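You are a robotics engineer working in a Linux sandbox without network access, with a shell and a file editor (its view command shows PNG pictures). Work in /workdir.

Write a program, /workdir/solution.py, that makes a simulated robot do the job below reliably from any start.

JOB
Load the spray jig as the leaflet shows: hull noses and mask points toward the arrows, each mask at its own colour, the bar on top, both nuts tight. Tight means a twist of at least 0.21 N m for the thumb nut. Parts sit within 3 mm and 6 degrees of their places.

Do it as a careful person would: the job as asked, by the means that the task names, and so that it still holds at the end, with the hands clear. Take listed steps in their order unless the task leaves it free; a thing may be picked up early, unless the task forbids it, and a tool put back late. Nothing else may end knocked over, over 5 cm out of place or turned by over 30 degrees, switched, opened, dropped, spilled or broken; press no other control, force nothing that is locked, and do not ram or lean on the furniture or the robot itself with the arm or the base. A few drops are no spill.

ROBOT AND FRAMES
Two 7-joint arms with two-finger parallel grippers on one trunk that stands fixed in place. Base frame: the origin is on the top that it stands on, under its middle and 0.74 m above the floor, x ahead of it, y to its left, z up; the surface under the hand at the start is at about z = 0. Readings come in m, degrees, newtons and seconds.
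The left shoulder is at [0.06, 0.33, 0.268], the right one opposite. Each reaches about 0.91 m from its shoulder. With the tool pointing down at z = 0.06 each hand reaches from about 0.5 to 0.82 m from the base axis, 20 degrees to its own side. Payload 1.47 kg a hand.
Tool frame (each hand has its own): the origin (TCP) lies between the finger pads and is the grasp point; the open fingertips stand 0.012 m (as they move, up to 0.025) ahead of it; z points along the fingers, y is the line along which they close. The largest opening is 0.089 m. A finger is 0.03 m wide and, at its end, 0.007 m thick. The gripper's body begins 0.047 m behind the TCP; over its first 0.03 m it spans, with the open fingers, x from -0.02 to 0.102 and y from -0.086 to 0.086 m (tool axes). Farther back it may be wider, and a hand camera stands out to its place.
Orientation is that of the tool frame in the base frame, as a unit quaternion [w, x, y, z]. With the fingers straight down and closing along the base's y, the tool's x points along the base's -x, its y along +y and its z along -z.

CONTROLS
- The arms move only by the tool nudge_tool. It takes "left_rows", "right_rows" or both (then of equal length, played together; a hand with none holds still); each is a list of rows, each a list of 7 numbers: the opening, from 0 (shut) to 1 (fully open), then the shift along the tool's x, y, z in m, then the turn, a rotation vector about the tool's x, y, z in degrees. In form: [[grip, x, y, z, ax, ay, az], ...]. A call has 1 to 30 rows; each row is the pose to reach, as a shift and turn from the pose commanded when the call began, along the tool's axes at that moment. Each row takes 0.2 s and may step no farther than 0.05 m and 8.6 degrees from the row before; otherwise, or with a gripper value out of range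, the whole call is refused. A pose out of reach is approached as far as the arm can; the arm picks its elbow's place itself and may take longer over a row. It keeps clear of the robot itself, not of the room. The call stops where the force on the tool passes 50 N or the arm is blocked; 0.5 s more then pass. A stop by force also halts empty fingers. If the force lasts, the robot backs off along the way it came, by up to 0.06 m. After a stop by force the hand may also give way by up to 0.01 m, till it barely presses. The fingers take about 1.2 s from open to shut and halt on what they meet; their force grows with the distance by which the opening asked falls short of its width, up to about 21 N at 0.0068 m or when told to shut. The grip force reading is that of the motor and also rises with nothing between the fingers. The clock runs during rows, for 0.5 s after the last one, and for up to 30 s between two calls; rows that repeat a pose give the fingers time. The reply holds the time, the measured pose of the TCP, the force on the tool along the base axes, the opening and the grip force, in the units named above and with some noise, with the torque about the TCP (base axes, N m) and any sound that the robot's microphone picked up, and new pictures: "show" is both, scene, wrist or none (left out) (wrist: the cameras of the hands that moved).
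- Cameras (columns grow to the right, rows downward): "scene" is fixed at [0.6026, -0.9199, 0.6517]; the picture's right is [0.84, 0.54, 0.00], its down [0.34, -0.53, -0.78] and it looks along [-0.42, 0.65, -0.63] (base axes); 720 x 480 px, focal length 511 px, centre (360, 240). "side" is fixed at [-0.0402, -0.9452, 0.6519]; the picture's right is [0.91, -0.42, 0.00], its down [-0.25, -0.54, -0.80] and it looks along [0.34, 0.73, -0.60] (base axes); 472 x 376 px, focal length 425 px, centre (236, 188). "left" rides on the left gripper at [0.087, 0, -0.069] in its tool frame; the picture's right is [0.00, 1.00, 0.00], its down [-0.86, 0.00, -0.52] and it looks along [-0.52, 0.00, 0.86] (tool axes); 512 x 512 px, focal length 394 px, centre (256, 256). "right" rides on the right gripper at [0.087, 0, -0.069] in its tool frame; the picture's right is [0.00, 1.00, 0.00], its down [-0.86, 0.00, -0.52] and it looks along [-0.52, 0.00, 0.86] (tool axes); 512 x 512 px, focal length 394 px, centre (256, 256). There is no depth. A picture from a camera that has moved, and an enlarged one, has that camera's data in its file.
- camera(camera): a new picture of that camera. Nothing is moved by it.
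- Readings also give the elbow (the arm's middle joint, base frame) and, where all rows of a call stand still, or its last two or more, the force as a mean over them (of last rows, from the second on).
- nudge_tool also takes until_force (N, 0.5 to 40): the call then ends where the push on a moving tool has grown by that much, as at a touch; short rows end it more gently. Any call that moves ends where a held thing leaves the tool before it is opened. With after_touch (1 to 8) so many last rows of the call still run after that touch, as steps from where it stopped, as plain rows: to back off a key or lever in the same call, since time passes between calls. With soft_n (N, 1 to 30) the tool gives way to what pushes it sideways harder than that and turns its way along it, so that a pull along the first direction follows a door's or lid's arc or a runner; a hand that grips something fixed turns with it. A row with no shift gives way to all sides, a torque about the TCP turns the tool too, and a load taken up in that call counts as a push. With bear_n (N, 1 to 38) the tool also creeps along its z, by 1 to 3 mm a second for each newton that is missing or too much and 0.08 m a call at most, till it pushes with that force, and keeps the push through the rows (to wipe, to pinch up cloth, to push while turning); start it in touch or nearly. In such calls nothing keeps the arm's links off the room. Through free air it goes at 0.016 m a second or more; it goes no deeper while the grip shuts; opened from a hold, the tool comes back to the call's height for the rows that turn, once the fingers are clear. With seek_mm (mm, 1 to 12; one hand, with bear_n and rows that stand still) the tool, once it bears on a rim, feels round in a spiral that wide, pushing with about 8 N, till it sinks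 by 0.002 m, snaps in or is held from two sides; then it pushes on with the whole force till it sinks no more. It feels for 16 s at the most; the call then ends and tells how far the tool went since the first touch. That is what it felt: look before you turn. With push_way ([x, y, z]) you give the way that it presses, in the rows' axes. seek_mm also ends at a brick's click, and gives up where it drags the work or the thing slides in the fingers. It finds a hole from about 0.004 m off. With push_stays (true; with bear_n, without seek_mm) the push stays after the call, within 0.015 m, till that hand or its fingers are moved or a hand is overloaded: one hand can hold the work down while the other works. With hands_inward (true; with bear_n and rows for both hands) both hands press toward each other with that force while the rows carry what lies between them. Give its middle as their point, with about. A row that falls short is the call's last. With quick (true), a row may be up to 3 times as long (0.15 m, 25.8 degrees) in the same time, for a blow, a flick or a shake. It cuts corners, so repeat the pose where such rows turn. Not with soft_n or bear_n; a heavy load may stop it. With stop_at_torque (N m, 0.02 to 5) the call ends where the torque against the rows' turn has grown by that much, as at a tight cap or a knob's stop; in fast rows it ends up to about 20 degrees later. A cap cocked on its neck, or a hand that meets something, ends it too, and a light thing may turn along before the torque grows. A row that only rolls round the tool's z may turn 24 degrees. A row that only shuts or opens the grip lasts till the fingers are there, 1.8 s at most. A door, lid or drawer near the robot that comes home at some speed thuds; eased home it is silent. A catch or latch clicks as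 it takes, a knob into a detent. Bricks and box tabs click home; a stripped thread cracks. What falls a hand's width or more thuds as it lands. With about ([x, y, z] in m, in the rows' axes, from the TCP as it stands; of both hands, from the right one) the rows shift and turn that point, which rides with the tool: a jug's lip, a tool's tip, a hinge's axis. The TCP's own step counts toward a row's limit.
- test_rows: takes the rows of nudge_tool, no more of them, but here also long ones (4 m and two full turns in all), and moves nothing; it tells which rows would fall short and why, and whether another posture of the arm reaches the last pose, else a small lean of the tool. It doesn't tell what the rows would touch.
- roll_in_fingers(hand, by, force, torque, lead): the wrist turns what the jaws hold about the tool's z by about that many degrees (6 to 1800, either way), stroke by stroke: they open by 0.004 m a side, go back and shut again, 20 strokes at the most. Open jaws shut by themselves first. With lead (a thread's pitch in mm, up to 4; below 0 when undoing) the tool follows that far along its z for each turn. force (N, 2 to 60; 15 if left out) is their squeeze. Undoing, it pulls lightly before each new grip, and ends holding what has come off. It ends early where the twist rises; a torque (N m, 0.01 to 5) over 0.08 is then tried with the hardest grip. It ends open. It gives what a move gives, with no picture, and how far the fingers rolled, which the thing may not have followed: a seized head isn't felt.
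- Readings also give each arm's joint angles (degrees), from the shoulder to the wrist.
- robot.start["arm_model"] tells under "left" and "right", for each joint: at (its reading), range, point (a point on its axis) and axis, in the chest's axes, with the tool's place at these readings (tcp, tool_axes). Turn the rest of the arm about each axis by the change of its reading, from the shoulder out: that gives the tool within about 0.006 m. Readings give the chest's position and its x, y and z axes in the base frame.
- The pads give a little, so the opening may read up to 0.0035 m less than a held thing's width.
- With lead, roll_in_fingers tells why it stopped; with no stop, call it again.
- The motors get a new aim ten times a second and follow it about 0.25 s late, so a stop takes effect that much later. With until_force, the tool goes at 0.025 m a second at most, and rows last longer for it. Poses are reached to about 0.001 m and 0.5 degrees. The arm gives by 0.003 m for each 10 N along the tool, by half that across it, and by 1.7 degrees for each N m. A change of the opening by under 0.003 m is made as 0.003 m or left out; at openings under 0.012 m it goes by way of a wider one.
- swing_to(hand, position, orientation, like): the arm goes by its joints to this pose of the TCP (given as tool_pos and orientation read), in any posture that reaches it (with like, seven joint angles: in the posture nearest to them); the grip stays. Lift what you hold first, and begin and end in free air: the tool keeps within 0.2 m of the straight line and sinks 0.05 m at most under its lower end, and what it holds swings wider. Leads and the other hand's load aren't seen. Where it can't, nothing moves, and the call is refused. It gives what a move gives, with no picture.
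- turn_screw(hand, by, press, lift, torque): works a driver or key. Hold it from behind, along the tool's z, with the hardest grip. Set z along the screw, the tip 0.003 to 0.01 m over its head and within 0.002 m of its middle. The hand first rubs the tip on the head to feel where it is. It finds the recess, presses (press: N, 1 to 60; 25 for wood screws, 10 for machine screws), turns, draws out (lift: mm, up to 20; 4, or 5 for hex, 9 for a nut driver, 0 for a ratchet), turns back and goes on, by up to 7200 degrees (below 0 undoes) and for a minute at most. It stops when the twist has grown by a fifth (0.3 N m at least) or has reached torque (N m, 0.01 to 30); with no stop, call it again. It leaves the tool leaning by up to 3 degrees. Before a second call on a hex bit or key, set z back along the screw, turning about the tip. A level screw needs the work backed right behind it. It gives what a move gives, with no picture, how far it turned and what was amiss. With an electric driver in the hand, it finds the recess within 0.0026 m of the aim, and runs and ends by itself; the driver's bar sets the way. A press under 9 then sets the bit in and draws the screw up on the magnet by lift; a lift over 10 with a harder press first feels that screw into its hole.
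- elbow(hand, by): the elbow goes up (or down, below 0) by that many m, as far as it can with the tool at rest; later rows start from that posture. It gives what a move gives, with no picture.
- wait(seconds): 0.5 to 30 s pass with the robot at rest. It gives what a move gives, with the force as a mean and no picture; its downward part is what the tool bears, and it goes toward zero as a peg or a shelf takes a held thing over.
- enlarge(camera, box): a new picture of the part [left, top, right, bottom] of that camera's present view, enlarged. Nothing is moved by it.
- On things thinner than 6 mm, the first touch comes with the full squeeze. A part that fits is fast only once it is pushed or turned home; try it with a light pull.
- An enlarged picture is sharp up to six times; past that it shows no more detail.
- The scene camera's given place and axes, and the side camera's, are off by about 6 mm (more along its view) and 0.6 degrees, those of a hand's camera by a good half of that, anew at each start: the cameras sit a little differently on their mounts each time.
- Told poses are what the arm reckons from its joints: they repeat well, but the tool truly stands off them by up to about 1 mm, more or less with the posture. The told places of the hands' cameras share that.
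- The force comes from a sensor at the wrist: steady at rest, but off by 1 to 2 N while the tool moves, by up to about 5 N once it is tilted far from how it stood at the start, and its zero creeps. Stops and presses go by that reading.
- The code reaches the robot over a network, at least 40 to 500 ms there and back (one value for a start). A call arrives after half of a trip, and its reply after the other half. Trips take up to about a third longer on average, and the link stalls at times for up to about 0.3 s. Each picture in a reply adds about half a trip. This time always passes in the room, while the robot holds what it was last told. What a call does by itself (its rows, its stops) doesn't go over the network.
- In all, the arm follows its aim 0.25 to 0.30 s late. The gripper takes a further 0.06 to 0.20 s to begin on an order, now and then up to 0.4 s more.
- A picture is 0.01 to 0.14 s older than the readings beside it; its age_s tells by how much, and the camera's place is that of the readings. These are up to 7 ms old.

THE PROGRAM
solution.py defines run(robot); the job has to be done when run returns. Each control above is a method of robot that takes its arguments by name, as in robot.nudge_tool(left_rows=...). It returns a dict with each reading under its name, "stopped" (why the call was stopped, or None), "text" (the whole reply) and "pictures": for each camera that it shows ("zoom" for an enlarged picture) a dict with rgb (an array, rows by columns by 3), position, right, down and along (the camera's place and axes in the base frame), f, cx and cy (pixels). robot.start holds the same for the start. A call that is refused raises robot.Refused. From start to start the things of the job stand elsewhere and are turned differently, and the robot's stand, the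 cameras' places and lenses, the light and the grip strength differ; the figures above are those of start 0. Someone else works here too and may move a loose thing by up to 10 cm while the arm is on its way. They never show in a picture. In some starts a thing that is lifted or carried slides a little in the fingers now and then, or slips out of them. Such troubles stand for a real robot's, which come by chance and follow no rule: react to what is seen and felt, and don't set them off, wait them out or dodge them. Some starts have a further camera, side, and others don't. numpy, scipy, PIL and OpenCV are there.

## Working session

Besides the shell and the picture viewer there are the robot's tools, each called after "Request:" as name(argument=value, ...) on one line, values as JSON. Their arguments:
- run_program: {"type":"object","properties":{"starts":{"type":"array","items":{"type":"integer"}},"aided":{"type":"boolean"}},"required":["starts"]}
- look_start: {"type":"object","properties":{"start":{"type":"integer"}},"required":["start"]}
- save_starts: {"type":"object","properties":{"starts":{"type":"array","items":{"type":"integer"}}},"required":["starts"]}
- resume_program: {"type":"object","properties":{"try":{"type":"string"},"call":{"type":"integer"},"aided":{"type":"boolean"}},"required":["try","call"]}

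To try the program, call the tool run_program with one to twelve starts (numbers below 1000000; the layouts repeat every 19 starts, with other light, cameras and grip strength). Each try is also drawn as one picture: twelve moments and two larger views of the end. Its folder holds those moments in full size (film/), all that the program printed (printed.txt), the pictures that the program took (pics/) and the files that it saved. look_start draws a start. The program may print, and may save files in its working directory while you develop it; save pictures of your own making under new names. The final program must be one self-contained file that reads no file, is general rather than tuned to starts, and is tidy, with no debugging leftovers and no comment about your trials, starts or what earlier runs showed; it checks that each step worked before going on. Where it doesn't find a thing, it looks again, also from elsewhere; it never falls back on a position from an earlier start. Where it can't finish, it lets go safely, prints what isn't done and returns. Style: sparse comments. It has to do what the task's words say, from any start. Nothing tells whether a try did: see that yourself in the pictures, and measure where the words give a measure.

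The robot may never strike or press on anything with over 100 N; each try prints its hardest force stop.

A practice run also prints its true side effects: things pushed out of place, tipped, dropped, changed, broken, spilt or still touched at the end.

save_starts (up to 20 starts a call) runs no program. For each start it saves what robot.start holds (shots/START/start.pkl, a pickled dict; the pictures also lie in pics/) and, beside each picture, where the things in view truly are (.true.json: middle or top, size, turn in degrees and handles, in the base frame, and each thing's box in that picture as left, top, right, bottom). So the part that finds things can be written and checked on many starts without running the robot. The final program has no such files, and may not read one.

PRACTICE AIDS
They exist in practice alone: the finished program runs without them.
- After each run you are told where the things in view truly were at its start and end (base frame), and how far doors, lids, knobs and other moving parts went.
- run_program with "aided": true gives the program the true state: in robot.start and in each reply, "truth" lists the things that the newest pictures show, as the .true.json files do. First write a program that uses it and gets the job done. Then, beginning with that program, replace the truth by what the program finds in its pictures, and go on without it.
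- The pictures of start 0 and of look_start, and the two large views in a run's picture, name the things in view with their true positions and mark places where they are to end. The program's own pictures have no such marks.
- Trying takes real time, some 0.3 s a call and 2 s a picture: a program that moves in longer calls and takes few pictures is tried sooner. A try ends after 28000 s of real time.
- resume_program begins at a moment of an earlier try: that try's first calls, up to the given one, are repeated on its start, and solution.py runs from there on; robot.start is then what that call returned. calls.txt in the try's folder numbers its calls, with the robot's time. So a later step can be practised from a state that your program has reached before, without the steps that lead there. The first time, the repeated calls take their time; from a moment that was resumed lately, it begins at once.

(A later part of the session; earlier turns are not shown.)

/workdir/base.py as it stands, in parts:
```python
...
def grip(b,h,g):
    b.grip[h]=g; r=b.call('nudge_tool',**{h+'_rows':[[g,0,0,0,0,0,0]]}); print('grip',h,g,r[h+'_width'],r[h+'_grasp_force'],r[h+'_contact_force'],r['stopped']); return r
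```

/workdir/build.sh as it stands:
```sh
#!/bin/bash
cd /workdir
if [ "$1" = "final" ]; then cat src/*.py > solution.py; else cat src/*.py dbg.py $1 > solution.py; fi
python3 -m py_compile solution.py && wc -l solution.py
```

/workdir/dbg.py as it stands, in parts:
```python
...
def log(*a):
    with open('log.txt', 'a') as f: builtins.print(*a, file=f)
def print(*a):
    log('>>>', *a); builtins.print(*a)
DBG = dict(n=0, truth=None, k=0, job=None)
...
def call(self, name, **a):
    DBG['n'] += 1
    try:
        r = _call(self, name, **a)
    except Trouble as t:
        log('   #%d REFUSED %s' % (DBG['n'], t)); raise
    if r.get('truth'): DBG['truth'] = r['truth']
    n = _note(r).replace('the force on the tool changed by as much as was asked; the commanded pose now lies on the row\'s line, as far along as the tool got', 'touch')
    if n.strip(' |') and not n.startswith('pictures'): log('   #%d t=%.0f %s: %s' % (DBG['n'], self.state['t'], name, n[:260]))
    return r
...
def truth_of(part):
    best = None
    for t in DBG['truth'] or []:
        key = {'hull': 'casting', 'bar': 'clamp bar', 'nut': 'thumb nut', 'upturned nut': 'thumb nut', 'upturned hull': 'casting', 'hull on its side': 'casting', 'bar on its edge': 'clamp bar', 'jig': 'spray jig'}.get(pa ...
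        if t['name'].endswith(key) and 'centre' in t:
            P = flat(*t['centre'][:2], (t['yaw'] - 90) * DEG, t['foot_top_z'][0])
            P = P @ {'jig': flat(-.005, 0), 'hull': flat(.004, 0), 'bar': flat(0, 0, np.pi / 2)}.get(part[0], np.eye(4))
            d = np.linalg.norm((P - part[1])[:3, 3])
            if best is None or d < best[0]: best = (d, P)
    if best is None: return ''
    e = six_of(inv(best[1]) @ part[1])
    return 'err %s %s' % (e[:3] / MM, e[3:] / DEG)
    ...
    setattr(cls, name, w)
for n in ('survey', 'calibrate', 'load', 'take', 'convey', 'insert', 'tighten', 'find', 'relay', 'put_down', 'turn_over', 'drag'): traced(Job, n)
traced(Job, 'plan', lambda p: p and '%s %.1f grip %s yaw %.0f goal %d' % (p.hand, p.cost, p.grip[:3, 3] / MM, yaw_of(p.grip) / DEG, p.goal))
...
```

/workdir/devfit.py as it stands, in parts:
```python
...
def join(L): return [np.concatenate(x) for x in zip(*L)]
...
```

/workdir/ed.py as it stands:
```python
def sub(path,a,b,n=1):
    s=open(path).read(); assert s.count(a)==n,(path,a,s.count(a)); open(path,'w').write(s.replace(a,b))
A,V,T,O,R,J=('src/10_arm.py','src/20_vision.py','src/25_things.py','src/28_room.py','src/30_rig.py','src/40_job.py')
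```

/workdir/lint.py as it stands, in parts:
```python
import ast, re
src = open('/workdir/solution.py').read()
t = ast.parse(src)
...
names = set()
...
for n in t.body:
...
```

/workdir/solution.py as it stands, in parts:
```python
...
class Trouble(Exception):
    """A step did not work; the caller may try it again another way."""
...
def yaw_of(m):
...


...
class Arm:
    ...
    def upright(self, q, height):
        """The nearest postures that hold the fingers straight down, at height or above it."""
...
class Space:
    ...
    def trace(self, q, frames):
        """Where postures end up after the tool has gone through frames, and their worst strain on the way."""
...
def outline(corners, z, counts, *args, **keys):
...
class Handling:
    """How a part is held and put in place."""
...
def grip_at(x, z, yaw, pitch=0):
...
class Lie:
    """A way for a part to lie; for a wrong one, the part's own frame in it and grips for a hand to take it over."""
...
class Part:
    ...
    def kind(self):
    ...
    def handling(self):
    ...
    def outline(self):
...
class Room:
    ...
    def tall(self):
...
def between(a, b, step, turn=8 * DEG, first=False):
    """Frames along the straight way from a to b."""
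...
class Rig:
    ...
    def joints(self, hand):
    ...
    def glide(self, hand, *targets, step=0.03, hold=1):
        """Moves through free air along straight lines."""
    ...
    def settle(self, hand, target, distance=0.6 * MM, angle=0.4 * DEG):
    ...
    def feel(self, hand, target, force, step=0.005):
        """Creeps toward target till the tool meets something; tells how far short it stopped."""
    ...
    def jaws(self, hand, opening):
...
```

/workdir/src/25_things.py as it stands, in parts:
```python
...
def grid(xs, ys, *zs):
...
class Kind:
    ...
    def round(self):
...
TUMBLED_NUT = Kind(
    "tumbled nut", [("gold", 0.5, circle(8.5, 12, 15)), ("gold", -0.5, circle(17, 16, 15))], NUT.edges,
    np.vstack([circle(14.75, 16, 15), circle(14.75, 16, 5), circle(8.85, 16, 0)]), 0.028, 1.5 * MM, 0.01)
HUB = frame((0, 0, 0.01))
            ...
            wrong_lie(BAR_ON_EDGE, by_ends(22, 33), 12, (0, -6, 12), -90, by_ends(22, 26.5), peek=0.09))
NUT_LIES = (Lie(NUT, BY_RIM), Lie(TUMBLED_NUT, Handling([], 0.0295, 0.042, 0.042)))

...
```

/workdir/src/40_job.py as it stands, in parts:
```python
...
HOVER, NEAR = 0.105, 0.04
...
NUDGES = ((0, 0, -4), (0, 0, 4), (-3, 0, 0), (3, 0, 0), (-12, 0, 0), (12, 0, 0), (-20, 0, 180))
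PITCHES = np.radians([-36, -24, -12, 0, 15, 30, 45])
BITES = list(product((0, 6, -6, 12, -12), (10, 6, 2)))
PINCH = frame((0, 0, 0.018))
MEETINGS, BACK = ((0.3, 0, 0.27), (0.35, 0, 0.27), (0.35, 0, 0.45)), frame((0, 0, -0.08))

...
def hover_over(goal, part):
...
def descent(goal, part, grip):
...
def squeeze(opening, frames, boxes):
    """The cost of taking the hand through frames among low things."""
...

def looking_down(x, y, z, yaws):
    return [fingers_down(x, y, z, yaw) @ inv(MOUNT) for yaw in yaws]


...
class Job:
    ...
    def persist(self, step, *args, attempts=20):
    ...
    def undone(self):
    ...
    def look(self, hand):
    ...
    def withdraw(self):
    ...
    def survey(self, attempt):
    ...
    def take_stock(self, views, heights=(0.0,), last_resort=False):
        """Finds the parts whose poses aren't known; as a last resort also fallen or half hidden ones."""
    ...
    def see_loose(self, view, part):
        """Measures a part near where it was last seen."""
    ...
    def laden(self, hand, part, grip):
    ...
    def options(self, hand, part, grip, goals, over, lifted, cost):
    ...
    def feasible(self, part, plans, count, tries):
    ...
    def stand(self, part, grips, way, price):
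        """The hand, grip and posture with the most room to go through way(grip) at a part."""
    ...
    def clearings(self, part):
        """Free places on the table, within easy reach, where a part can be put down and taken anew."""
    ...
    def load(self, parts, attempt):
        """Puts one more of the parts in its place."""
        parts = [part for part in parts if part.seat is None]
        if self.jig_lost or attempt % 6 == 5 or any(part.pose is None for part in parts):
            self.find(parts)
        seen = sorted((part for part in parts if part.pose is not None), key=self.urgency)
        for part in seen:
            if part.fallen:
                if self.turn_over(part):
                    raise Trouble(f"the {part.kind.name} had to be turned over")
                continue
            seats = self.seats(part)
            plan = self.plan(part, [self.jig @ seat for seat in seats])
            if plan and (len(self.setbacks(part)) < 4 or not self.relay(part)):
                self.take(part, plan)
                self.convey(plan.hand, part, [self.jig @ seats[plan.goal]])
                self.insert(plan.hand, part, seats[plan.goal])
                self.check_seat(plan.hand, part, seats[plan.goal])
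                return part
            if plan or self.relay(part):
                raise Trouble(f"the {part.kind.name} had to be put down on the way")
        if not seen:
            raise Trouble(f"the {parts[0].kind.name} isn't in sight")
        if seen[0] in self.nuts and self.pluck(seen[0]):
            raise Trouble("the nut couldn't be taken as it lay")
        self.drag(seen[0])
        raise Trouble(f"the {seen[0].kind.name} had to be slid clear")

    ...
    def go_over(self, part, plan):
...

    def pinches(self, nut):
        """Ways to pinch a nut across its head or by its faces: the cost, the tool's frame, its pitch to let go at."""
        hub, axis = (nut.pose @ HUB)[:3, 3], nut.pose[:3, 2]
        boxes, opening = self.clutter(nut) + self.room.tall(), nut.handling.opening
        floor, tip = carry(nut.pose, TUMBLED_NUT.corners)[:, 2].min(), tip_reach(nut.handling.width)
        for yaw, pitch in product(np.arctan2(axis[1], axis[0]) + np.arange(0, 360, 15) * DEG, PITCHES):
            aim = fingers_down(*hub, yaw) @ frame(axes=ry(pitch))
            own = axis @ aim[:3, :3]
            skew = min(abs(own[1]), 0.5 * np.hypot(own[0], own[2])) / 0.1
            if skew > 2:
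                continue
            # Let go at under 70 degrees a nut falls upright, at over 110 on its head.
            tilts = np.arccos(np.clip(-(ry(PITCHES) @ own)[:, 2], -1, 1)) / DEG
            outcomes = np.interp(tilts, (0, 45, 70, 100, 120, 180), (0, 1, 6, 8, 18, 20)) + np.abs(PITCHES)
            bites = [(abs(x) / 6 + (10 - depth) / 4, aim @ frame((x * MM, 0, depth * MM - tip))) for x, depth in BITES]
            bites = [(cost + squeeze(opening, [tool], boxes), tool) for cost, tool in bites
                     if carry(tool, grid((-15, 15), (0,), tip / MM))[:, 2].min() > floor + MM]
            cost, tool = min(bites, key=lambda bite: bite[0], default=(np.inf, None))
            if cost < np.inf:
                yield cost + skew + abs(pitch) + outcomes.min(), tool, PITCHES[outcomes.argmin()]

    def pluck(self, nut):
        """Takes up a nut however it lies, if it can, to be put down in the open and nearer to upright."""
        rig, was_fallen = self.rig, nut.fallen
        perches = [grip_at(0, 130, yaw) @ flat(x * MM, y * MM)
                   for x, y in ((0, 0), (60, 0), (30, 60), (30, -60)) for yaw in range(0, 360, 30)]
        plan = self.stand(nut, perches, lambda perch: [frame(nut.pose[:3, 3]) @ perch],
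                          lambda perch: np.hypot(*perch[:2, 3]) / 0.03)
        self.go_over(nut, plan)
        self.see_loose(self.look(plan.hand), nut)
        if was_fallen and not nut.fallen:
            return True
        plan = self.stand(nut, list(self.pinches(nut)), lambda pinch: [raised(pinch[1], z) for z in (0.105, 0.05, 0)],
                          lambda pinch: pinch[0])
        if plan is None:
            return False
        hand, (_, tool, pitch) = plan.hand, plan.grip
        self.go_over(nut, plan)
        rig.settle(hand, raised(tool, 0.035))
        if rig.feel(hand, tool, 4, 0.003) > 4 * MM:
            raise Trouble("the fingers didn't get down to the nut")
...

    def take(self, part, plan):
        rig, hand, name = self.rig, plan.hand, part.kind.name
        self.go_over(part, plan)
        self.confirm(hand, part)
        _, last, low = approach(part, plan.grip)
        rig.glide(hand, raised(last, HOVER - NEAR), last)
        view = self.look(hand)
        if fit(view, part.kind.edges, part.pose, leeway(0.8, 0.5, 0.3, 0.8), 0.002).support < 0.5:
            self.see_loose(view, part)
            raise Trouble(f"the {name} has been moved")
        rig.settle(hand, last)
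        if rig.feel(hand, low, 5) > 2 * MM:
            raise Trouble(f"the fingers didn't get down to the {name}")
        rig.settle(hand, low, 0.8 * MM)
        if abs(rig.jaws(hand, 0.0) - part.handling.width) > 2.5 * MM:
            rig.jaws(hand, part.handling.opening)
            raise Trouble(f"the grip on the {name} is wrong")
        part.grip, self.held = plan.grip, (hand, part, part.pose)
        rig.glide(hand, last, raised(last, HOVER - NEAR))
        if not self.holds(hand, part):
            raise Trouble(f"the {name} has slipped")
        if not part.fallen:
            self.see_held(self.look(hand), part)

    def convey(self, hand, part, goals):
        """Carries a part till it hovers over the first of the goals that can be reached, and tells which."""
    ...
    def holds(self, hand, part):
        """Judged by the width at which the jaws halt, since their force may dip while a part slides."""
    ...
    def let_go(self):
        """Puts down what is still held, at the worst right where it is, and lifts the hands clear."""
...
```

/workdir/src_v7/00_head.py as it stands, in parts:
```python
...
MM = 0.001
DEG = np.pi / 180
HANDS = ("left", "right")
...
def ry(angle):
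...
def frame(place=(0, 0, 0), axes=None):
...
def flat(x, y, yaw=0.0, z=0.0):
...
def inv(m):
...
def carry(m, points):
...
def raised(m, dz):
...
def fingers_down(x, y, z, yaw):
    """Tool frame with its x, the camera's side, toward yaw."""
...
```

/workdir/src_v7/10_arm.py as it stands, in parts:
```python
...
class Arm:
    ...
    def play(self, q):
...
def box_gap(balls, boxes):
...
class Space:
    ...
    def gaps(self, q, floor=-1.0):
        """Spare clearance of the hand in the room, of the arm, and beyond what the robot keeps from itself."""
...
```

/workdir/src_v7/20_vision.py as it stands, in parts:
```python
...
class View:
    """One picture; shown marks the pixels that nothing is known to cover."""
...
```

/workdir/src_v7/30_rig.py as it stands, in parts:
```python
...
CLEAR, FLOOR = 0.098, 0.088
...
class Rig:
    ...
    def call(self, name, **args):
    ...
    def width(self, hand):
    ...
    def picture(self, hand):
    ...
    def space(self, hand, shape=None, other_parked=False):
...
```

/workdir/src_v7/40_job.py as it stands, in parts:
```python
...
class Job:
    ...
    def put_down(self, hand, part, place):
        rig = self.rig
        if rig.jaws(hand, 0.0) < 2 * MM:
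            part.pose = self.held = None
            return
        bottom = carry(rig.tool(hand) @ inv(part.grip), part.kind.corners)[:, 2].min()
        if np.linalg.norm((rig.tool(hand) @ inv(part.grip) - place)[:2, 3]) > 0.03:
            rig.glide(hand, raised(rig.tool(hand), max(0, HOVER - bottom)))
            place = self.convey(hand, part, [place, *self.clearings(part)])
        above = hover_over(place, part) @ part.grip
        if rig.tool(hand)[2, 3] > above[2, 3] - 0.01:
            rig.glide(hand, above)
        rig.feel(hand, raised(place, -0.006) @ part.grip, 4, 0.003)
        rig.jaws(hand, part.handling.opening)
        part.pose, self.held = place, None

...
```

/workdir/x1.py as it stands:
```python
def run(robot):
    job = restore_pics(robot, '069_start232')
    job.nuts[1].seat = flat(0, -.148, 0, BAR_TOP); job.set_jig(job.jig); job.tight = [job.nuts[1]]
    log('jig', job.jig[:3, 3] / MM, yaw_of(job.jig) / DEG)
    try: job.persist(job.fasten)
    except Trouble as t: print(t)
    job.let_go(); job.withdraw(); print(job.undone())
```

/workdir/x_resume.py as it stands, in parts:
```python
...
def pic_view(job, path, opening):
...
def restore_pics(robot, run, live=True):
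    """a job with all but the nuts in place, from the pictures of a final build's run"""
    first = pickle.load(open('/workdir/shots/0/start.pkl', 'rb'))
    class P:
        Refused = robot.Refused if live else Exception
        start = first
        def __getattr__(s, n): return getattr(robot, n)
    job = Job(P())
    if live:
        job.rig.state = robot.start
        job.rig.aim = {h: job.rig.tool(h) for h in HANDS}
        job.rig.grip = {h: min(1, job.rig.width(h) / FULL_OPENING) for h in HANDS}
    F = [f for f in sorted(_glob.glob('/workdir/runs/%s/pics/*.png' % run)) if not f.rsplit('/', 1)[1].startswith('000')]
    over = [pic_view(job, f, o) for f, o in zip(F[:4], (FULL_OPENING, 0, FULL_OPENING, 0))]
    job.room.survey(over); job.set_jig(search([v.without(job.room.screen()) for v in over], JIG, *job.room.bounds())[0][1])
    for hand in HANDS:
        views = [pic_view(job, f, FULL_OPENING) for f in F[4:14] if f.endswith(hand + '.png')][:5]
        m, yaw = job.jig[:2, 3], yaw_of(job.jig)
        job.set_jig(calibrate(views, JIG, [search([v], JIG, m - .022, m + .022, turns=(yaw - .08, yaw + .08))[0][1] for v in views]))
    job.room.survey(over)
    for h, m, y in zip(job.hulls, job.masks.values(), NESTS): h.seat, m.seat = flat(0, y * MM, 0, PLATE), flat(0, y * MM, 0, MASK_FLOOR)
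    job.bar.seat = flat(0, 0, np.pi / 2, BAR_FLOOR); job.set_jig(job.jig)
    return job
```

View /workdir/runs/070_start232/film.png

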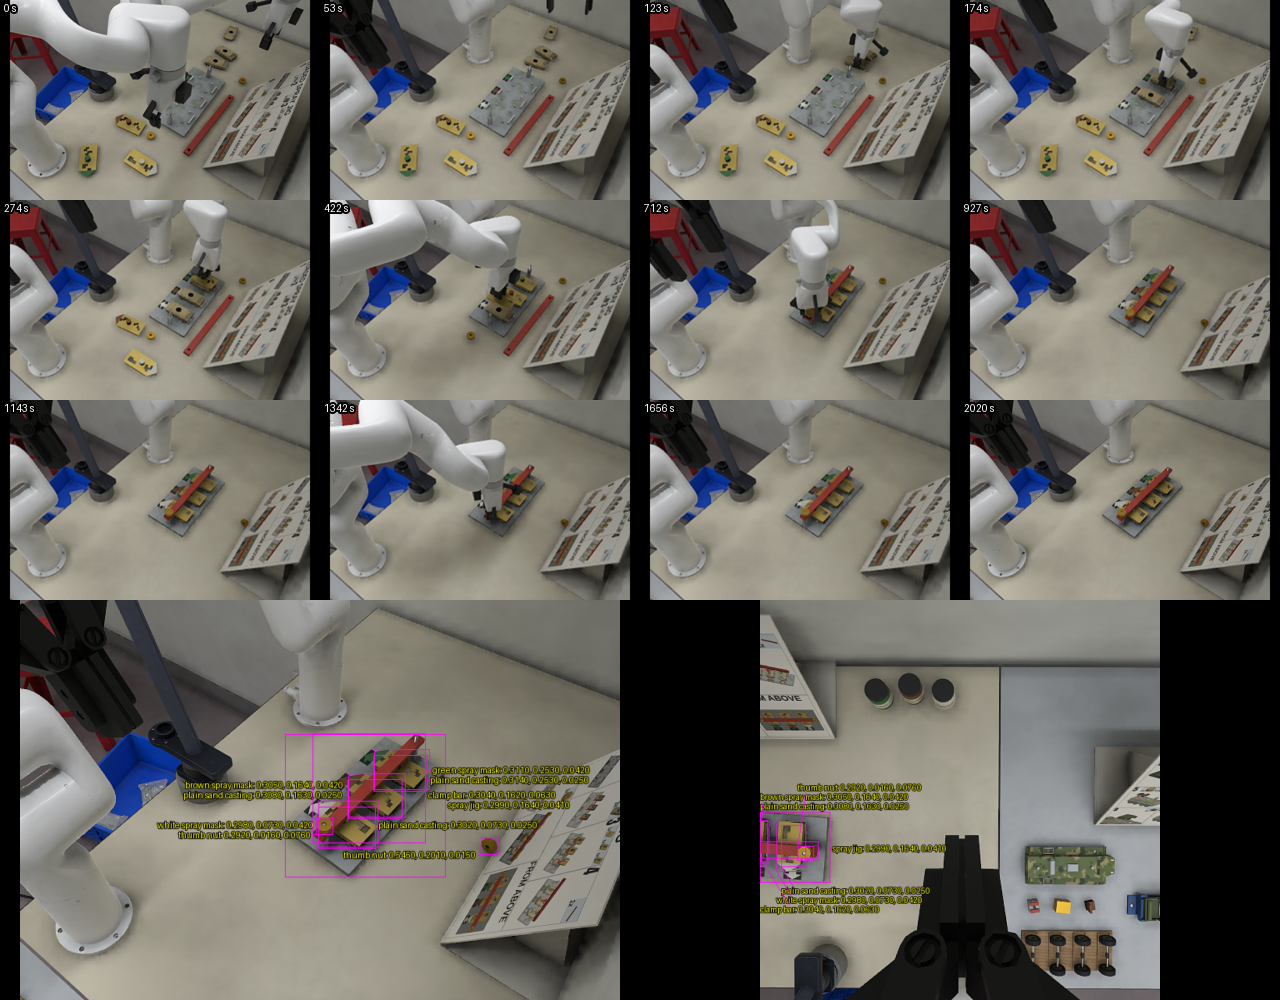

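```bash
cd /workdir && cp final_v3.py solution.py && export OMP_NUM_THREADS=1 OPENBLAS_NUM_THREADS=1 && grep -v "hardest press of base" runs/070_start232/log.txt | grep -n "see_loose\|>>>\|feel\|convey" | cut -c1-170 | sed -n 1,70p; sed -n '/def let_go/,/def meeting/p' src/40_job.py
```

```text
8:      v007 see_loose tumbled nut 0.89/82 moved [ 8.3 -3.6 12.4] [-54.3 -34.2  18.6] 
9:   #31 feel -> 0.4 mm (0.0s)
10:>>> fasten: the nut couldn't be taken as it lay
12:#34 t=836 convey left nut 
13:>>> letting go: no way to carry the nut
15:#36 t=838 convey left nut 
16:>>> letting go: no way to carry the nut
18:>>> letting go: stopped in row 8 (left hand): the arm was blocked; the commanded pose is now the measured one
20:>>> letting go: the left hand fell short
26:      v008 see_loose nut 0.00/0  
27:>>> fasten: the nut isn't where it was
34:      v018 see_loose tumbled nut 0.37/75  
35:>>> fasten: the tumbled nut isn't where it was
41:      v028 see_loose nut 0.00/0  
42:>>> fasten: the nut isn't where it was
48:      v038 see_loose nut 0.91/375 moved [-20.3  28.6  68.3] [ 0.5 -0.2  0.2] err [ 0.1  0.8 -0.7] [  0.2  -0.6 -90.8]
49:   #145 feel -> -0.1 mm (0.0s)
50:>>> fasten: the nut couldn't be taken as it lay
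52:>>> letting go: the left hand fell short
54:>>> letting go: stopped in row 2 (left hand): the held thing left the tool; the commanded pose is now the measured one
61:      v048 see_loose nut 0.00/0  
62:>>> fasten: the nut isn't where it was
68:      v058 see_loose tumbled nut 0.56/225  
69:>>> fasten: the tumbled nut isn't where it was
75:      v068 see_loose nut 0.00/0  
76:>>> fasten: the nut isn't where it was
82:      v078 see_loose nut 0.90/457 moved [-22.4  28.4  68.1] [-0.8  0.2  0.2] err [-0.1  0.9 -0.9] [ -0.5   0.8 -89.8]
83:   #275 feel -> -0.1 mm (0.0s)
84:>>> fasten: the nut couldn't be taken as it lay
86:>>> letting go: stopped in row 3 (right hand): the held thing left the tool; the commanded pose is now the measured one
93:      v088 see_loose nut 0.00/0  
94:>>> fasten: the nut isn't where it was
100:      v098 see_loose nut 0.99/375 moved [-21.3  30.1  72.1] [-0.6  0.   0.1] err [ 1.2 -2.2  3.1] [ -0.5   0.5 -88.9]
101:   #336 feel -> 0.2 mm (0.0s)
102:>>> fasten: the nut couldn't be taken as it lay
104:>>> letting go: stopped in row 3 (left hand): the held thing left the tool; the commanded pose is now the measured one
109:>>> fasten: stopped (left hand): the held thing left the tool; the commanded pose is now the measured one
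115:      v108 see_loose tumbled nut 0.37/150  
116:>>> fasten: the tumbled nut isn't where it was
122:      v118 see_loose nut 0.88/225 moved [-24.3  26.8  68.1] [ 0.1  0.3 -0. ] err [-0.2 -0.2 -0.9] [  0.4   0.1 -89. ]
123:   #409 feel -> 0.7 mm (0.0s)
124:>>> fasten: the nut couldn't be taken as it lay
126:>>> letting go: stopped in row 3 (right hand): the held thing left the tool; the commanded pose is now the measured one
133:      v128 see_loose nut 0.00/0  
134:>>> fasten: the nut isn't where it was
140:      v138 see_loose nut 0.87/382 moved [-22.4  27.6  68.1] [-1.1 -0.7  0. ] err [-0.4  0.4 -0.9] [ -1.4   0.3 -88. ]
141:   #472 feel -> 0.7 mm (0.0s)
142:>>> fasten: the nut couldn't be taken as it lay
144:>>> letting go: stopped in row 3 (right hand): the held thing left the tool; the commanded pose is now the measured one
154:      v148 see_loose tumbled nut 0.62/382  
155:>>> fasten: the tumbled nut isn't where it was
164:      v158 see_loose nut 0.86/457 moved [-20.6  31.4  72.2] [-0.1  0.4 -0. ] err [ 2.  -0.8  3.2] [  0.3   0.4 -87. ]
165:>>> fasten: the nut lies otherwise than planned for
173:      v159 see_loose nut 0.91/82 moved [0.5 0.6 0.4] [-0.2 -1.3  0.2] err [ 2.7 -1.3  3.6] [ -0.9  -0.5 -86.8]
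174:   #541 feel -> -0.6 mm (0.0s)
175:>>> fasten: stopped in row 5 (left hand): the held thing left the tool; the commanded pose is now the measured one
182:      v170 see_loose tumbled nut 0.61/532  
183:>>> fasten: the tumbled nut isn't where it was
184:>>> fasten failed 20 times
185:>>> ['tumbled nut not in place']
    def let_go(self):
        """Puts down what is still held, at the worst right where it is, and lifts the hands clear."""
        for attempt in range(4):
            try:
                if self.held:
                    hand, part, place = self.held
                    pose = self.rig.tool(hand) @ inv(part.grip)
                    self.put_down(hand, part, place if attempt < 2 else flat(*pose[:2, 3], yaw_of(pose)))
                for hand in HANDS:
                    self.rig.rise(hand)
                return
            except Trouble as trouble:
                print(f"letting go: {trouble}")

    def put_down(self, hand, part, place):
        rig = self.rig
        if rig.jaws(hand, 0.0) < 2 * MM:
            part.pose = self.held = None
            return
        bottom = carry(rig.tool(hand) @ inv(part.grip), part.kind.corners)[:, 2].min()
        if np.linalg.norm((rig.tool(hand) @ inv(part.grip) - place)[:2, 3]) > 0.03:
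            rig.glide(hand, raised(rig.tool(hand), max(0, HOVER - bottom)))
            goals = sorted([place, *self.clearings(part)], key=lambda goal: np.isinf(
                squeeze(part.handling.opening, [goal @ part.grip], self.clutter(part))))
            place = self.convey(hand, part, goals)
        above = hover_over(place, part) @ part.grip
        if rig.tool(hand)[2, 3] > above[2, 3] - 0.01:
            rig.glide(hand, above)
        rig.feel(hand, raised(place, -0.006) @ part.grip, 4, 0.003)
        rig.jaws(hand, part.handling.opening)
        part.pose, self.held = place, None

    def meeting(self, giver, part, catch):
```

```bash
cd /workdir && export OMP_NUM_THREADS=1 OPENBLAS_NUM_THREADS=1 && cat > t73.py <<'EOF'
import time, pickle, glob
exec(''.join(open(f).read() for f in sorted(glob.glob('src/*.py')))); exec(open('x_resume.py').read())
np.set_printoptions(precision=1, suppress=True, linewidth=200)
job = restore_pics(None, '069_start232', live=False); nut = job.nuts[0]; rig = job.rig
v = pic_view(job, 'runs/069_start232/pics/478_left.png', .044); nut.pose = flat(.49, .37); job.see_loose(v, nut)
P = list(job.pinches(nut))
plan = job.stand(nut, P, lambda pinch: [raised(pinch[1], z) for z in (0.105, 0.05, 0)], lambda p: p[0])
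c, tool, pitch = plan.grip; hand = plan.hand; held = inv(tool) @ nut.pose
print(job.clearings(nut)[::4] and [c[:2, 3] for c in job.clearings(nut)[::4]])
for pitch in PITCHES:
    release = fingers_down(0, 0, 0, 0) @ frame(axes=ry(pitch))
    lowest = carry(release, np.vstack([carry(held, TUMBLED_NUT.corners), grid((-15, 15), (0,), 25)]))[:, 2].min()
    nut.grip = frame(-np.r_[(release @ held @ HUB)[:2, 3], lowest]) @ release
    here = plan.over[None]; out = []
    for goal in job.clearings(nut):
        plans = job.options(hand, nut, nut.grip, [goal], here, here, np.zeros(1))
        out.append('%d/%s' % (sum(p.cost < np.inf for p in plans), 'D' if job.feasible(nut, plans, 12, 0) else 'R' if job.feasible(nut, plans, 6, 300) else '-'))
    print('%.0f' % (pitch / DEG), out, job.laden(hand, nut, nut.grip).gaps(plan.over, FLOOR).ravel() / MM)
EOF
python3 t73.py
```

```text
[array([0.4, 0.4]), array([ 0.4, -0. ]), array([0.3, 0.4])]
-36 ['0/-', '33/D', '12/-', '39/D', '0/-', '37/D', '37/D', '16/D', '28/D', '33/D', '7/-', '0/-'] [ 29.6  11.4 143.9]
-24 ['0/-', '33/D', '6/D', '38/D', '0/-', '32/D', '38/D', '13/D', '41/D', '36/D', '6/-', '0/-'] [ 29.6  13.7 143.9]
-12 ['38/D', '40/D', '37/D', '41/D', '29/D', '30/D', '32/D', '22/D', '0/-', '35/D', '16/D', '38/D'] [ 29.6  14.9 143.9]
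0 ['41/D', '43/D', '38/D', '43/D', '28/D', '28/D', '30/D', '28/D', '0/-', '35/D', '0/-', '39/D'] [ 29.6  14.5 143.9]
15 ['26/D', '41/D', '36/D', '37/D', '29/D', '17/D', '22/D', '29/D', '11/D', '43/D', '0/-', '43/D'] [ 29.6  14.2 143.9]
30 ['7/D', '43/D', '20/D', '36/D', '34/D', '12/D', '10/D', '36/D', '3/-', '0/-', '38/D', '39/D'] [ 29.6  11.5 143.9]
45 ['0/-', '0/-', '0/-', '0/-', '0/-', '0/-', '0/-', '0/-', '0/-', '0/-', '0/-', '0/-'] [ 29.6  10.8 143.9]
```

```bash
cd /workdir && export OMP_NUM_THREADS=1 OPENBLAS_NUM_THREADS=1 && cat > e10.py <<'EOF'
from ed import *
sub(T, "Lie(TUMBLED_NUT, Handling([], 0.0295, 0.042, 0.042)))", "Lie(TUMBLED_NUT, Handling([], 0.0295, 0.042, 0.042, 0.07)))")
sub(J, "PITCHES = np.radians([-36, -24, -12, 0, 15, 30, 45])\n", "PITCHES = np.radians([-36, -24, -12, 0, 13, 26, 40])\n")
sub(J, '''BITES = list(product((0, 6, -6, 12, -12), (10, 6, 2)))
''', '''BITES = list(product((0, 6, -6, 12, -12), (10, 6, 2)))
TIP_CORNERS = grid((-15, 15), (0,), 25)
''')
sub(J, '''def looking_down(''', '''def outcomes(axis):
    """The cost of letting a nut go at each of the pitches, for its axis in the tool's frame.

    From a tilt under 70 degrees it falls upright, from over 110 on its head.
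    """
    tilts = np.arccos(np.clip(-(ry(PITCHES) @ axis)[:, 2], -1, 1)) / DEG
    return np.interp(tilts, (0, 45, 70, 105, 120, 180), (0, 1, 6, 8, 18, 20)) + np.abs(PITCHES)


def release(pitch, held):
    """The tool's frame, at a pitch, that sets a nut down on the origin; held is the nut's frame in the tool's."""
    tool = fingers_down(0, 0, 0, 0) @ frame(axes=ry(pitch))
    lowest = carry(tool, np.vstack([carry(held, TUMBLED_NUT.corners), TIP_CORNERS]))[:, 2].min()
    return frame(-np.r_[(tool @ held @ HUB)[:2, 3], lowest]) @ tool


def looking_down(''')
s = open(J).read()
a, b = s.index('    def pinches(self'), s.index('    def take(self')
s = s[:a] + '''    def pinches(self, nut):
        """Costs and tool frames for pinching a nut across its head or by its faces."""
        hub, axis = (nut.pose @ HUB)[:3, 3], nut.pose[:3, 2]
        boxes, floor = self.clutter(nut) + self.room.tall(), nut.outline()[:, 2].min()
        for yaw, pitch in product(np.arctan2(axis[1], axis[0]) + np.arange(0, 360, 15) * DEG, PITCHES):
            aim = fingers_down(*hub, yaw) @ frame(axes=ry(pitch))
            own = axis @ aim[:3, :3]
            skew = min(abs(own[1]), 0.5 * np.hypot(own[0], own[2])) / 0.1
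            bites = [(abs(x) / 6 + (10 - depth) / 4, aim @ frame(np.array([x, 0, depth - 25]) * MM))
                     for x, depth in BITES if skew < 2]
            bites = [(cost + squeeze(nut.handling.opening, [tool], boxes), tool) for cost, tool in bites
                     if carry(tool, TIP_CORNERS)[:, 2].min() > floor + MM]
            cost, tool = min(bites, key=lambda bite: bite[0], default=(np.inf, None))
            if cost < np.inf:
                yield cost + skew + abs(pitch) + outcomes(own).min(), tool

    def inspect(self, part):
        """Measures a part from wherever there is room for a hand above it."""
        perches = [grip_at(0, 130, yaw) @ flat(x * MM, y * MM)
                   for x, y in ((0, 0), (60, 0), (30, 60), (30, -60)) for yaw in range(0, 360, 30)]
        plan = self.stand(part, perches, lambda perch: [frame(part.pose[:3, 3]) @ perch],
                          lambda perch: np.hypot(*perch[:2, 3]) / 0.03)
        self.go_over(part, plan)
        self.see_loose(self.look(plan.hand), part)

    def pluck(self, nut):
        """Takes up a nut however it lies, if it can, and puts it down in the open and nearer to upright."""
        rig, nut.lie = self.rig, nut.lies[1]
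        plan = self.stand(nut, list(self.pinches(nut)), lambda pinch: [raised(pinch[1], z) for z in (HOVER, 0.05, 0)],
                          lambda pinch: pinch[0])
        if plan is None:
            return False
        hand, (_, tool), opening = plan.hand, plan.grip, nut.handling.opening
        self.go_over(nut, plan)
        rig.settle(hand, raised(tool, 0.035))
        if rig.feel(hand, tool, 4, 0.003) > 4 * MM:
            raise Trouble("the fingers didn't get down to the nut")
        if not 0.008 < rig.jaws(hand, 0.0) < 0.033:
            rig.jaws(hand, opening)
            raise Trouble("the fingers missed the nut")
        held = inv(rig.tool(hand)) @ nut.pose
        nut.grip, self.held = inv(held), (hand, nut, nut.pose)
        rig.glide(hand, raised(rig.tool(hand), HOVER))
        clearings, clutter = self.clearings(nut), self.clutter(nut)
        tools = [place @ release(pitch, held) for pitch in PITCHES[outcomes(held[:3, 2]).argsort()] for place in clearings]
        goal = self.convey(hand, nut, [tool @ held for tool in tools if squeeze(opening, [tool], clutter) < np.inf])
        self.held = (hand, nut, goal)
        self.put_down(hand, nut, goal)
        return True

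''' + s[b:]
open(J, 'w').write(s)
sub(J, '''        if seen[0] in self.nuts and self.pluck(seen[0]):
            raise Trouble("the nut couldn't be taken as it lay")
''', '''        if seen[0] in self.nuts and self.pluck(seen[0]):
            raise Trouble("the nut had to be laid anew")
''')
sub(J, '''        for part in seen:
            if part.fallen:
''', '''        for part in seen:
            if part.kind is TUMBLED_NUT:
                self.inspect(part)
            if part.fallen:
''')
sub(J, '''                    hand, part, place = self.held
                    pose = self.rig.tool(hand) @ inv(part.grip)
                    self.put_down(hand, part, place if attempt < 2 else flat(*pose[:2, 3], yaw_of(pose)))
''', '''                    hand, part, place = self.held
                    self.put_down(hand, part, place if attempt < 2 else self.below(hand, part))
''')
sub(J, '''    def put_down(self, hand, part, place):
''', '''    def below(self, hand, part):
        """The place right under a held part; level only if the arm has room to turn it so."""
        tool = self.rig.tool(hand)
        pose = tool @ inv(part.grip)
        level = flat(*pose[:2, 3], yaw_of(pose))
        way = between(tool, hover_over(level, part) @ part.grip, 0.03) + descent(level, part, part.grip)
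        if self.laden(hand, part, part.grip).trace(self.rig.joints(hand), way)[1][0] < np.inf:
            return level
        return raised(pose, -carry(pose, part.kind.corners)[:, 2].min())

    def put_down(self, hand, part, place):
''')
sub(J, '''            goals = sorted([place, *self.clearings(part)], key=lambda goal: np.isinf(
                squeeze(part.handling.opening, [goal @ part.grip], self.clutter(part))))
            place = self.convey(hand, part, goals)
''', '''            place = self.convey(hand, part, [place, *self.clearings(part)])
''')
EOF
python3 e10.py && ./build.sh final && python3 lint.py; sed -n '/    def load/,/    def urgency/p' src/40_job.py
python3 - <<'EOF'
s=open('/workdir/dbg.py').read()
s=s.replace("'turn_over', 'drag')","'turn_over', 'drag', 'pluck', 'inspect')")
s=s.replace("key = {'hull': 'casting',","key = {'tumbled nut': 'thumb nut', 'hull': 'casting',")
s=s.replace("    if n.strip(' |') and","    if 'leant' not in n: n = ' | '.join(p for p in n.split(' | ') if not p.startswith(('hardest press', 'stops so far')))\n    if n.strip(' |') and")
open('/workdir/dbg.py','w').write(s)
EOF
cp final_v3.py solution.py
```

```text
2024 solution.py
long [1780]
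unused []
[]
    def load(self, parts, attempt):
        """Puts one more of the parts in its place."""
        parts = [part for part in parts if part.seat is None]
        if self.jig_lost or attempt % 6 == 5 or any(part.pose is None for part in parts):
            self.find(parts)
        seen = sorted((part for part in parts if part.pose is not None), key=self.urgency)
        for part in seen:
            if part.kind is TUMBLED_NUT:
                self.inspect(part)
            if part.fallen:
                if self.turn_over(part):
                    raise Trouble(f"the {part.kind.name} had to be turned over")
                continue
            seats = self.seats(part)
            plan = self.plan(part, [self.jig @ seat for seat in seats])
            if plan and (len(self.setbacks(part)) < 4 or not self.relay(part)):
                self.take(part, plan)
                self.convey(plan.hand, part, [self.jig @ seats[plan.goal]])
                self.insert(plan.hand, part, seats[plan.goal])
                self.check_seat(plan.hand, part, seats[plan.goal])
                return part
            if plan or self.relay(part):
                raise Trouble(f"the {part.kind.name} had to be put down on the way")
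        if not seen:
            raise Trouble(f"the {parts[0].kind.name} isn't in sight")
        if seen[0] in self.nuts and self.pluck(seen[0]):
            raise Trouble("the nut had to be laid anew")
        self.drag(seen[0])
        raise Trouble(f"the {seen[0].kind.name} had to be slid clear")

    def urgency(self, part):
```

```bash
cd /workdir && export OMP_NUM_THREADS=1 OPENBLAS_NUM_THREADS=1 && cat > e11.py <<'EOF'
from ed import *
sub(J, '''        rig, nut.lie = self.rig, nut.lies[1]
''', '''        rig = self.rig
        if not nut.fallen:
            self.inspect(nut)
''')
sub(J, '''        nut.grip, self.held = inv(held), (hand, nut, nut.pose)
''', '''        nut.lie, nut.grip, self.held = nut.lies[1], inv(held), (hand, nut, nut.pose)
''')
sub(J, '''        clearings, clutter = self.clearings(nut), self.clutter(nut)
        tools = [place @ release(pitch, held) for pitch in PITCHES[outcomes(held[:3, 2]).argsort()] for place in clearings]
''', '''        clearings, clutter, pitches = self.clearings(nut), self.clutter(nut), PITCHES[outcomes(held[:3, 2]).argsort()]
        tools = [place @ release(pitch, held) for pitch in pitches for place in clearings]
''')
EOF
python3 e11.py && ./build.sh final && python3 lint.py; sed -i 's/flat(0, -.148, 0, BAR_TOP)/flat(0, .148, 0, BAR_TOP)/; s/job.persist(job.fasten)/job.persist(job.fasten, attempts=8)/' x1.py; cat x_resume.py x1.py > x2.py; ./build.sh x2.py
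```

```text
2026 solution.py
long []
unused []
[]
2179 solution.py
```

Request:
resume_program(try="069_start232", call=366, aided=true)

```text
start 232: the program ran to its end; ended at 1311 s after 168 calls; force stops 0; side effects: none; picture: runs/071_start232/film.png
truly, at the start (base frame, m): spray jig middle [0.312, 0.18, 0.041], turned -90.0 degrees; plain sand casting middle [0.302, 0.429, 0.011], turned -79.0 degrees; green spray mask middle [0.176, -0.251, 0.015], turned 41.0 degrees; plain sand casting middle [0.306, 0.515, 0.011], turned -103.0 degrees; brown spray mask middle [0.192, -0.056, 0.015], turned -82.0 degrees; plain sand casting middle [0.261, 0.667, 0.011], turned 10.0 degrees; white spray mask middle [0.331, -0.154, 0.015], turned 92.0 degrees; clamp bar middle [0.44, 0.129, 0.006], turned -92.0 degrees; thumb nut middle [0.447, 0.397, 0.008], turned -105.0 degrees; thumb nut middle [0.29, -0.051, 0.008], turned -164.0 degrees; spray jig leaflet middle [0.594, 0.166, 0.133], turned -88.0 degrees; green paint jar middle [0.656, -0.14, 0.036], turned -102.0 degrees; brown paint jar middle [0.668, -0.215, 0.036], turned -88.0 degrees; white paint jar middle [0.656, -0.29, 0.036], turned -74.0 degrees
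truly, at the end (base frame, m): spray jig middle [0.311, 0.18, 0.041], turned -90.0 degrees; plain sand casting middle [0.32, 0.181, 0.025], turned -90.0 degrees; green spray mask middle [0.316, 0.271, 0.042], turned -90.0 degrees; plain sand casting middle [0.319, 0.27, 0.025], turned -90.0 degrees; brown spray mask middle [0.317, 0.181, 0.042], turned -90.0 degrees; plain sand casting middle [0.321, 0.091, 0.025], turned -90.0 degrees; white spray mask middle [0.317, 0.091, 0.042], turned -90.0 degrees; clamp bar middle [0.317, 0.179, 0.063], turned -90.0 degrees; thumb nut middle [0.316, 0.328, 0.076], turned 140.0 degrees; thumb nut middle [0.317, 0.032, 0.076], turned -179.0 degrees
fasten: the nut had to be laid anew
fasten: the nut hasn't gone down
fasten: the nut hasn't gone down
fasten: the nut hasn't gone down
[]
```

```bash
cd /workdir && cp final_v3.py solution.py; cut -c1-250 runs/071_start232/log.txt | grep -v "roll ->" | head -110
```

```text
jig [316.1 180.3   0. ] 179.9530879406071
#0 t=764 load  
#0 t=764 find  
#10 t=786 plan nut 
#10 t=786 relay nut 
#10 t=786 plan nut 
#10 t=786 pluck nut 
#10 t=786 inspect nut 
   #12 POSTURE left from [  1. -25.  -0.  75.  -1. 100.   0.] asked [-57.   3.  50. 132.  -3.  46.  25.] got [-44.   2.  38. 132.  -2.  46.  24.]
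      v005 see_loose tumbled nut 0.92/82 moved [ 5.5 -8.1 12.9] [-54.7 -34.2  18.4] err [-7.4  0.6 20.9] [ -55.6   57.5 -117.9]
   #23 feel -> -0.2 mm (0.0s)
#25 t=820 convey left tumbled nut 
#28 t=826 put_down left tumbled nut 
   #31 t=835 nudge_tool: stopped in row 28 (left hand): touch
   #31 feel -> 6.2 mm (0.0s)
>>> fasten: the nut had to be laid anew
#33 t=837 load  
#33 t=837 inspect tumbled nut 
      v006 see_loose nut 0.97/1 moved [ 0.8  0.2 -8. ] [24.6  9.1  2.1] err [ 0.8 -0.5  0.1] [  -0.     0.  -155.4]
#38 t=848 plan nut 
   #38 plan -> left 4.6 grip [ 0.   0.  27.1] yaw 120 goal 1 (2.2s)
#38 t=848 take nut 
      v007 see_loose nut 0.99/1 moved [-0.3 -0.   0. ] [ 0. -0. -0.] err [ 1.1 -0.4  0.2] [  -0.     0.  -155.4]
   #45 feel -> -0.5 mm (0.0s)
      v009 see_held nut 0.98/1 moved [ 0.  -0.1  2.9] [-0.8 -0.5  0. ] err [ 1.2 -0.6  2.8] [  -0.9    0.6 -156.2]
#50 t=866 convey left nut 
#51 t=868 insert left nut 
      v010 see_held nut 0.98/1 moved [-0.1  0.1  0.1] [0. 0. 0.] err [ 0.6 -0.4  3.8] [   0.1   -0.2 -155.8]
      v010 see_jig jig 0.65/8 moved [ 0.2 -0.9  0. ] [ 0.   0.  -0.2] err [ 1.1 -1.2  0. ] [ 0.   0.  -0.3]
      v010 see_stud jig 0.83/15 moved [-0.6  0.8  0. ] [0. 0. 0.] err [ 0.5 -0.5  0. ] [ 0.   0.  -0.3]
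      v011 see_held nut 0.98/1 moved [-0.1  0.1  0.1] [0.1 0.1 0. ] err [ 1.  -0.6  3.1] [   0.1    0.4 -155.8]
   #57 t=876 nudge_tool: stopped in row 8 (left hand): touch
   #57 feel -> 7.0 mm (0.0s)
   #59 t=878 nudge_tool: stopped in row 4 (left hand): touch
   #59 feel -> 8.0 mm (0.0s)
   #61 t=883 nudge_tool: the left tool went since the first touch: [0.0004, 0.0005, -0.0004] | stopped in row 3 (left hand): it sank and bears again, or is held from two sides; the commanded pose is now the measured one
   #61 seek -> 0.4 mm (0.0s)
      v011 check_seat nut 0.00/0 moved [0. 0. 0.] [0. 0. 0.] err [ 0.9 -0.9  0. ] [  -0.    -0.  -159.3]
#62 t=885 tighten nut 
      v012 see_jig jig 0.68/8 moved [-0.5 -1.   0.3] [0.  0.  0.1] err [-1.  -1.5  0.3] [ 0.   0.  -0.2]
      v012 see_nut nut 0.99/9 moved [-0.3  0.4  2.3] [0.  0.  0.1] err [ 1.3 -1.2  2.3] [  -0.    -0.  -159.2]
   #67 feel -> -0.9 mm (0.0s)
   #73 t=930 roll_in_fingers: fingers rolled: 540.0 | strokes: 4
   #81 t=973 roll_in_fingers: fingers rolled: 540.0 | strokes: 4
   #89 t=1017 roll_in_fingers: fingers rolled: 540.0 | strokes: 4
   #97 t=1061 roll_in_fingers: fingers rolled: 540.0 | strokes: 4
   #101 t=1082 roll_in_fingers: fingers rolled: 10.0 | strokes: 2 | stopped: the twist at the wrist rose to the torque asked for
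   #106 t=1106 roll_in_fingers: fingers rolled: 120.0 | strokes: 3
      v013 see_jig jig 0.73/8 moved [1.8 1.  0.1] [0.  0.  0.5] err [0.7 0.2 0.4] [0.  0.  0.4]
      v013 see_nut nut 0.96/9 moved [ 1.8 -2.3 -6.4] [0.  0.  0.5] err [-1.3 -0.   2.9] [  -0.    -0.  -142.6]
>>> fasten: the nut hasn't gone down
#108 t=1108 tighten nut 
      v014 see_jig jig 0.63/8 moved [-0.4 -1.2  0.1] [ 0.   0.  -0.2] err [-0.7 -0.2  0.6] [0.  0.  0.2]
      v014 see_nut nut 0.94/9 moved [-1.1  1.9 -2. ] [ 0.   0.  -0.2] err [ 0.8 -0.8  0.9] [  -0.    -0.  -142.8]
   #113 feel -> -0.1 mm (0.0s)
   #115 t=1132 roll_in_fingers: fingers rolled: 9.0 | strokes: 2 | stopped: the twist at the wrist rose to the torque asked for
   #118 t=1152 roll_in_fingers: fingers rolled: 120.0 | strokes: 3
      v015 see_jig jig 0.71/8 moved [3.  0.3 0.1] [ 0.   0.  -0.2] err [1.4 0.2 0.7] [ 0.  0. -0.]
      v015 see_nut nut 0.97/9 moved [ 0.1 -2.4  2.3] [ 0.   0.  -0.2] err [-0.8  1.   3.2] [  -0.   -0. -142.]
>>> fasten: the nut hasn't gone down
#120 t=1155 tighten nut 
      v016 see_jig jig 0.76/8 moved [-4.8 -1.7 -0. ] [ 0.  0. -0.] err [-3.5 -1.7  0.7] [ 0.  0. -0.]
      v016 see_nut nut 0.99/9 moved [-1.   4.5  0.5] [ 0.  0. -0.] err [ 2.8 -2.   3.7] [  -0.   -0. -142.]
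   #125 feel -> -0.1 mm (0.0s)
   #130 t=1214 roll_in_fingers: fingers rolled: 540.0 | strokes: 6
   #134 t=1234 roll_in_fingers: fingers rolled: 1.0 | strokes: 2 | stopped: the twist at the wrist rose to the torque asked for
   #141 t=1250 roll_in_fingers: fingers rolled: 120.0 | strokes: 2
      v017 see_jig jig 0.73/8 moved [3.9 1.4 0.1] [0.  0.  0.2] err [0.7 0.5 0.8] [0.  0.  0.2]
      v017 see_nut nut 0.97/9 moved [ 1.9 -3.7 -1. ] [0.  0.  0.2] err [-1.  -0.3  2.7] [  -0.    -0.  -139.8]
>>> fasten: the nut hasn't gone down
#143 t=1252 tighten nut 
      v018 see_jig jig 0.80/1 moved [-0.2 -0.9 -0.3] [ 0.   0.  -0.3] err [-0.2  0.   0.5] [ 0.   0.  -0.1]
      v018 see_nut nut 1.00/2 moved [-1.3  0.6 -2.7] [ 0.   0.  -0.3] err [ 0.3  0.1 -0. ] [  -0.    -0.  -140.1]
   #151 feel -> -0.1 mm (0.0s)
   #157 t=1286 roll_in_fingers: fingers rolled: 1.0 | strokes: 2 | stopped: the twist at the wrist rose to the torque asked for
   #164 t=1302 roll_in_fingers: fingers rolled: 120.0 | strokes: 2
      v019 see_jig jig 0.82/1 moved [-0.7  0.3  0.1] [0. 0. 0.] err [-0.5 -0.   0.6] [ 0.   0.  -0.1]
      v019 see_nut nut 0.97/2 moved [0.2 0.4 0.1] [0. 0. 0.] err [ 0.5 -0.3  0.1] [  -0.    -0.  -140.1]
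>>> []
```

```bash
cd /workdir && export OMP_NUM_THREADS=1 OPENBLAS_NUM_THREADS=1 && python3 - <<'EOF'
s=open('x_resume.py').read()
s=s.replace("""    job.room.survey(over)
    for h, m, y""","""    job.room.survey(over)
    if live:
        for hand in HANDS:
            v = View(job.eyes[hand], job.rig.picture(hand), job.rig.tool(hand)[:3, 3], job.rig.width(hand))
            told = frame(job.rig.state['pictures'][hand]['position'], v.told[:3, :3])
            log('mount', hand, (inv(v.told) @ told)[:3, 3] / MM)
            job.eyes[hand].error = inv(v.told) @ told @ job.eyes[hand].error
    for h, m, y""")
open('x_resume.py','w').write(s)
EOF
cat > x_toss.py <<'EOF'

# ---- experiment: drop a nut on purpose, again and again, and let the program pick it up
class Tossed(Exception): pass
def nut_truth():
    return [(np.round(np.array(t['centre']) / MM), t.get('tilt')) for t in DBG['truth'] or [] if 'nut' in t['name'] and 'centre' in t]
def toss_loop(job, rounds, seed):
    rng, rig = np.random.default_rng(seed), job.rig
    def toss(hand, nut, seat):
        held = inv(nut.grip)
        for _ in range(12):
            what = rng.choice(['leaflet', 'leaflet', 'jig', 'jig', 'wall', 'open'])
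            d = rng.uniform(.025, .07)
            if what == 'leaflet': p, aim = carry(job.room.leaflet, (-d, rng.uniform(-.24, .24), 0)), job.room.leaflet[:3, 0]
            elif what == 'jig':
                s = rng.choice([-1, 1]); p, aim = carry(job.jig, (s * (.08 + d), rng.uniform(-.17, .17), 0)), -s * job.jig[:3, 0]
            elif what == 'wall': p, aim = np.array([rng.uniform(.25, .55), job.room.left - .06 - d, 0]), np.array([0, 1., 0])
            else: p, aim = np.array([rng.uniform(.3, .45), rng.uniform(-.3, .3), 0]), np.array([1., 0, 0])
            if box_gap(np.r_[p[:2], .01, .02][None, None], job.clutter(nut))[0] < 0: continue
            pitch = rng.choice([-36, -25, 30, 40]) * DEG
            tools = [flat(*p[:2], y) @ release(pitch, held) for y in rng.uniform(0, 2 * np.pi, 4)]
            try: goal = job.convey(hand, nut, [t @ held for t in tools])
            except Trouble:
                if not job.holds(hand, nut): raise
                continue
            start = rig.aim[hand]
            step = rng.uniform(.002, .006) if what != 'wall' else .008
            way = [frame(aim * step * k) @ start for k in range(1, 6)]
            if rig.space(hand).trace(rig.joints(hand), way)[1][0] == np.inf: way = [start] * 5
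            rig.grip[hand] = .55; rig.play(hand, way); job.held = nut.pose = None
            rig.call('wait', seconds=3); job.look(hand)
            log('TOSSED', what, np.round(p[:2] / MM), 'pitch %.0f' % (pitch / DEG), nut_truth())
            raise Tossed
        raise Tossed
    for n in range(rounds):
        job.insert = toss; t0 = rig.state['t']
        try: job.persist(job.load, job.nuts, attempts=12)
        except Tossed:
            print('ROUND %d picked up after %.0f s' % (n, rig.state['t'] - t0)); job.let_go()
        except Trouble as t:
            print('ROUND %d FAILED %s' % (n, nut_truth())); break
    del job.insert
def run(robot):
    job = Job(robot)
    try:
        views = job.persist(job.survey)
        for hand in HANDS: job.persist(job.calibrate, hand)
        job.room.survey(views); job.take_stock(views)
        for parts in (job.hulls, list(job.masks.values()), [job.bar]):
            for _ in parts: job.persist(job.load, parts)
        job.persist(job.fasten)
        log('TOSSING from call', DBG['n'])
        toss_loop(job, 8, int(abs(job.jig[0, 3]) * 1e5))
        job.persist(job.fasten, attempts=12)
    except Trouble as t: print('Giving up', t)
    job.let_go(); job.withdraw(); print('undone', job.undone())
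EOF
./build.sh x_toss.py
```

```text
2175 solution.py
```

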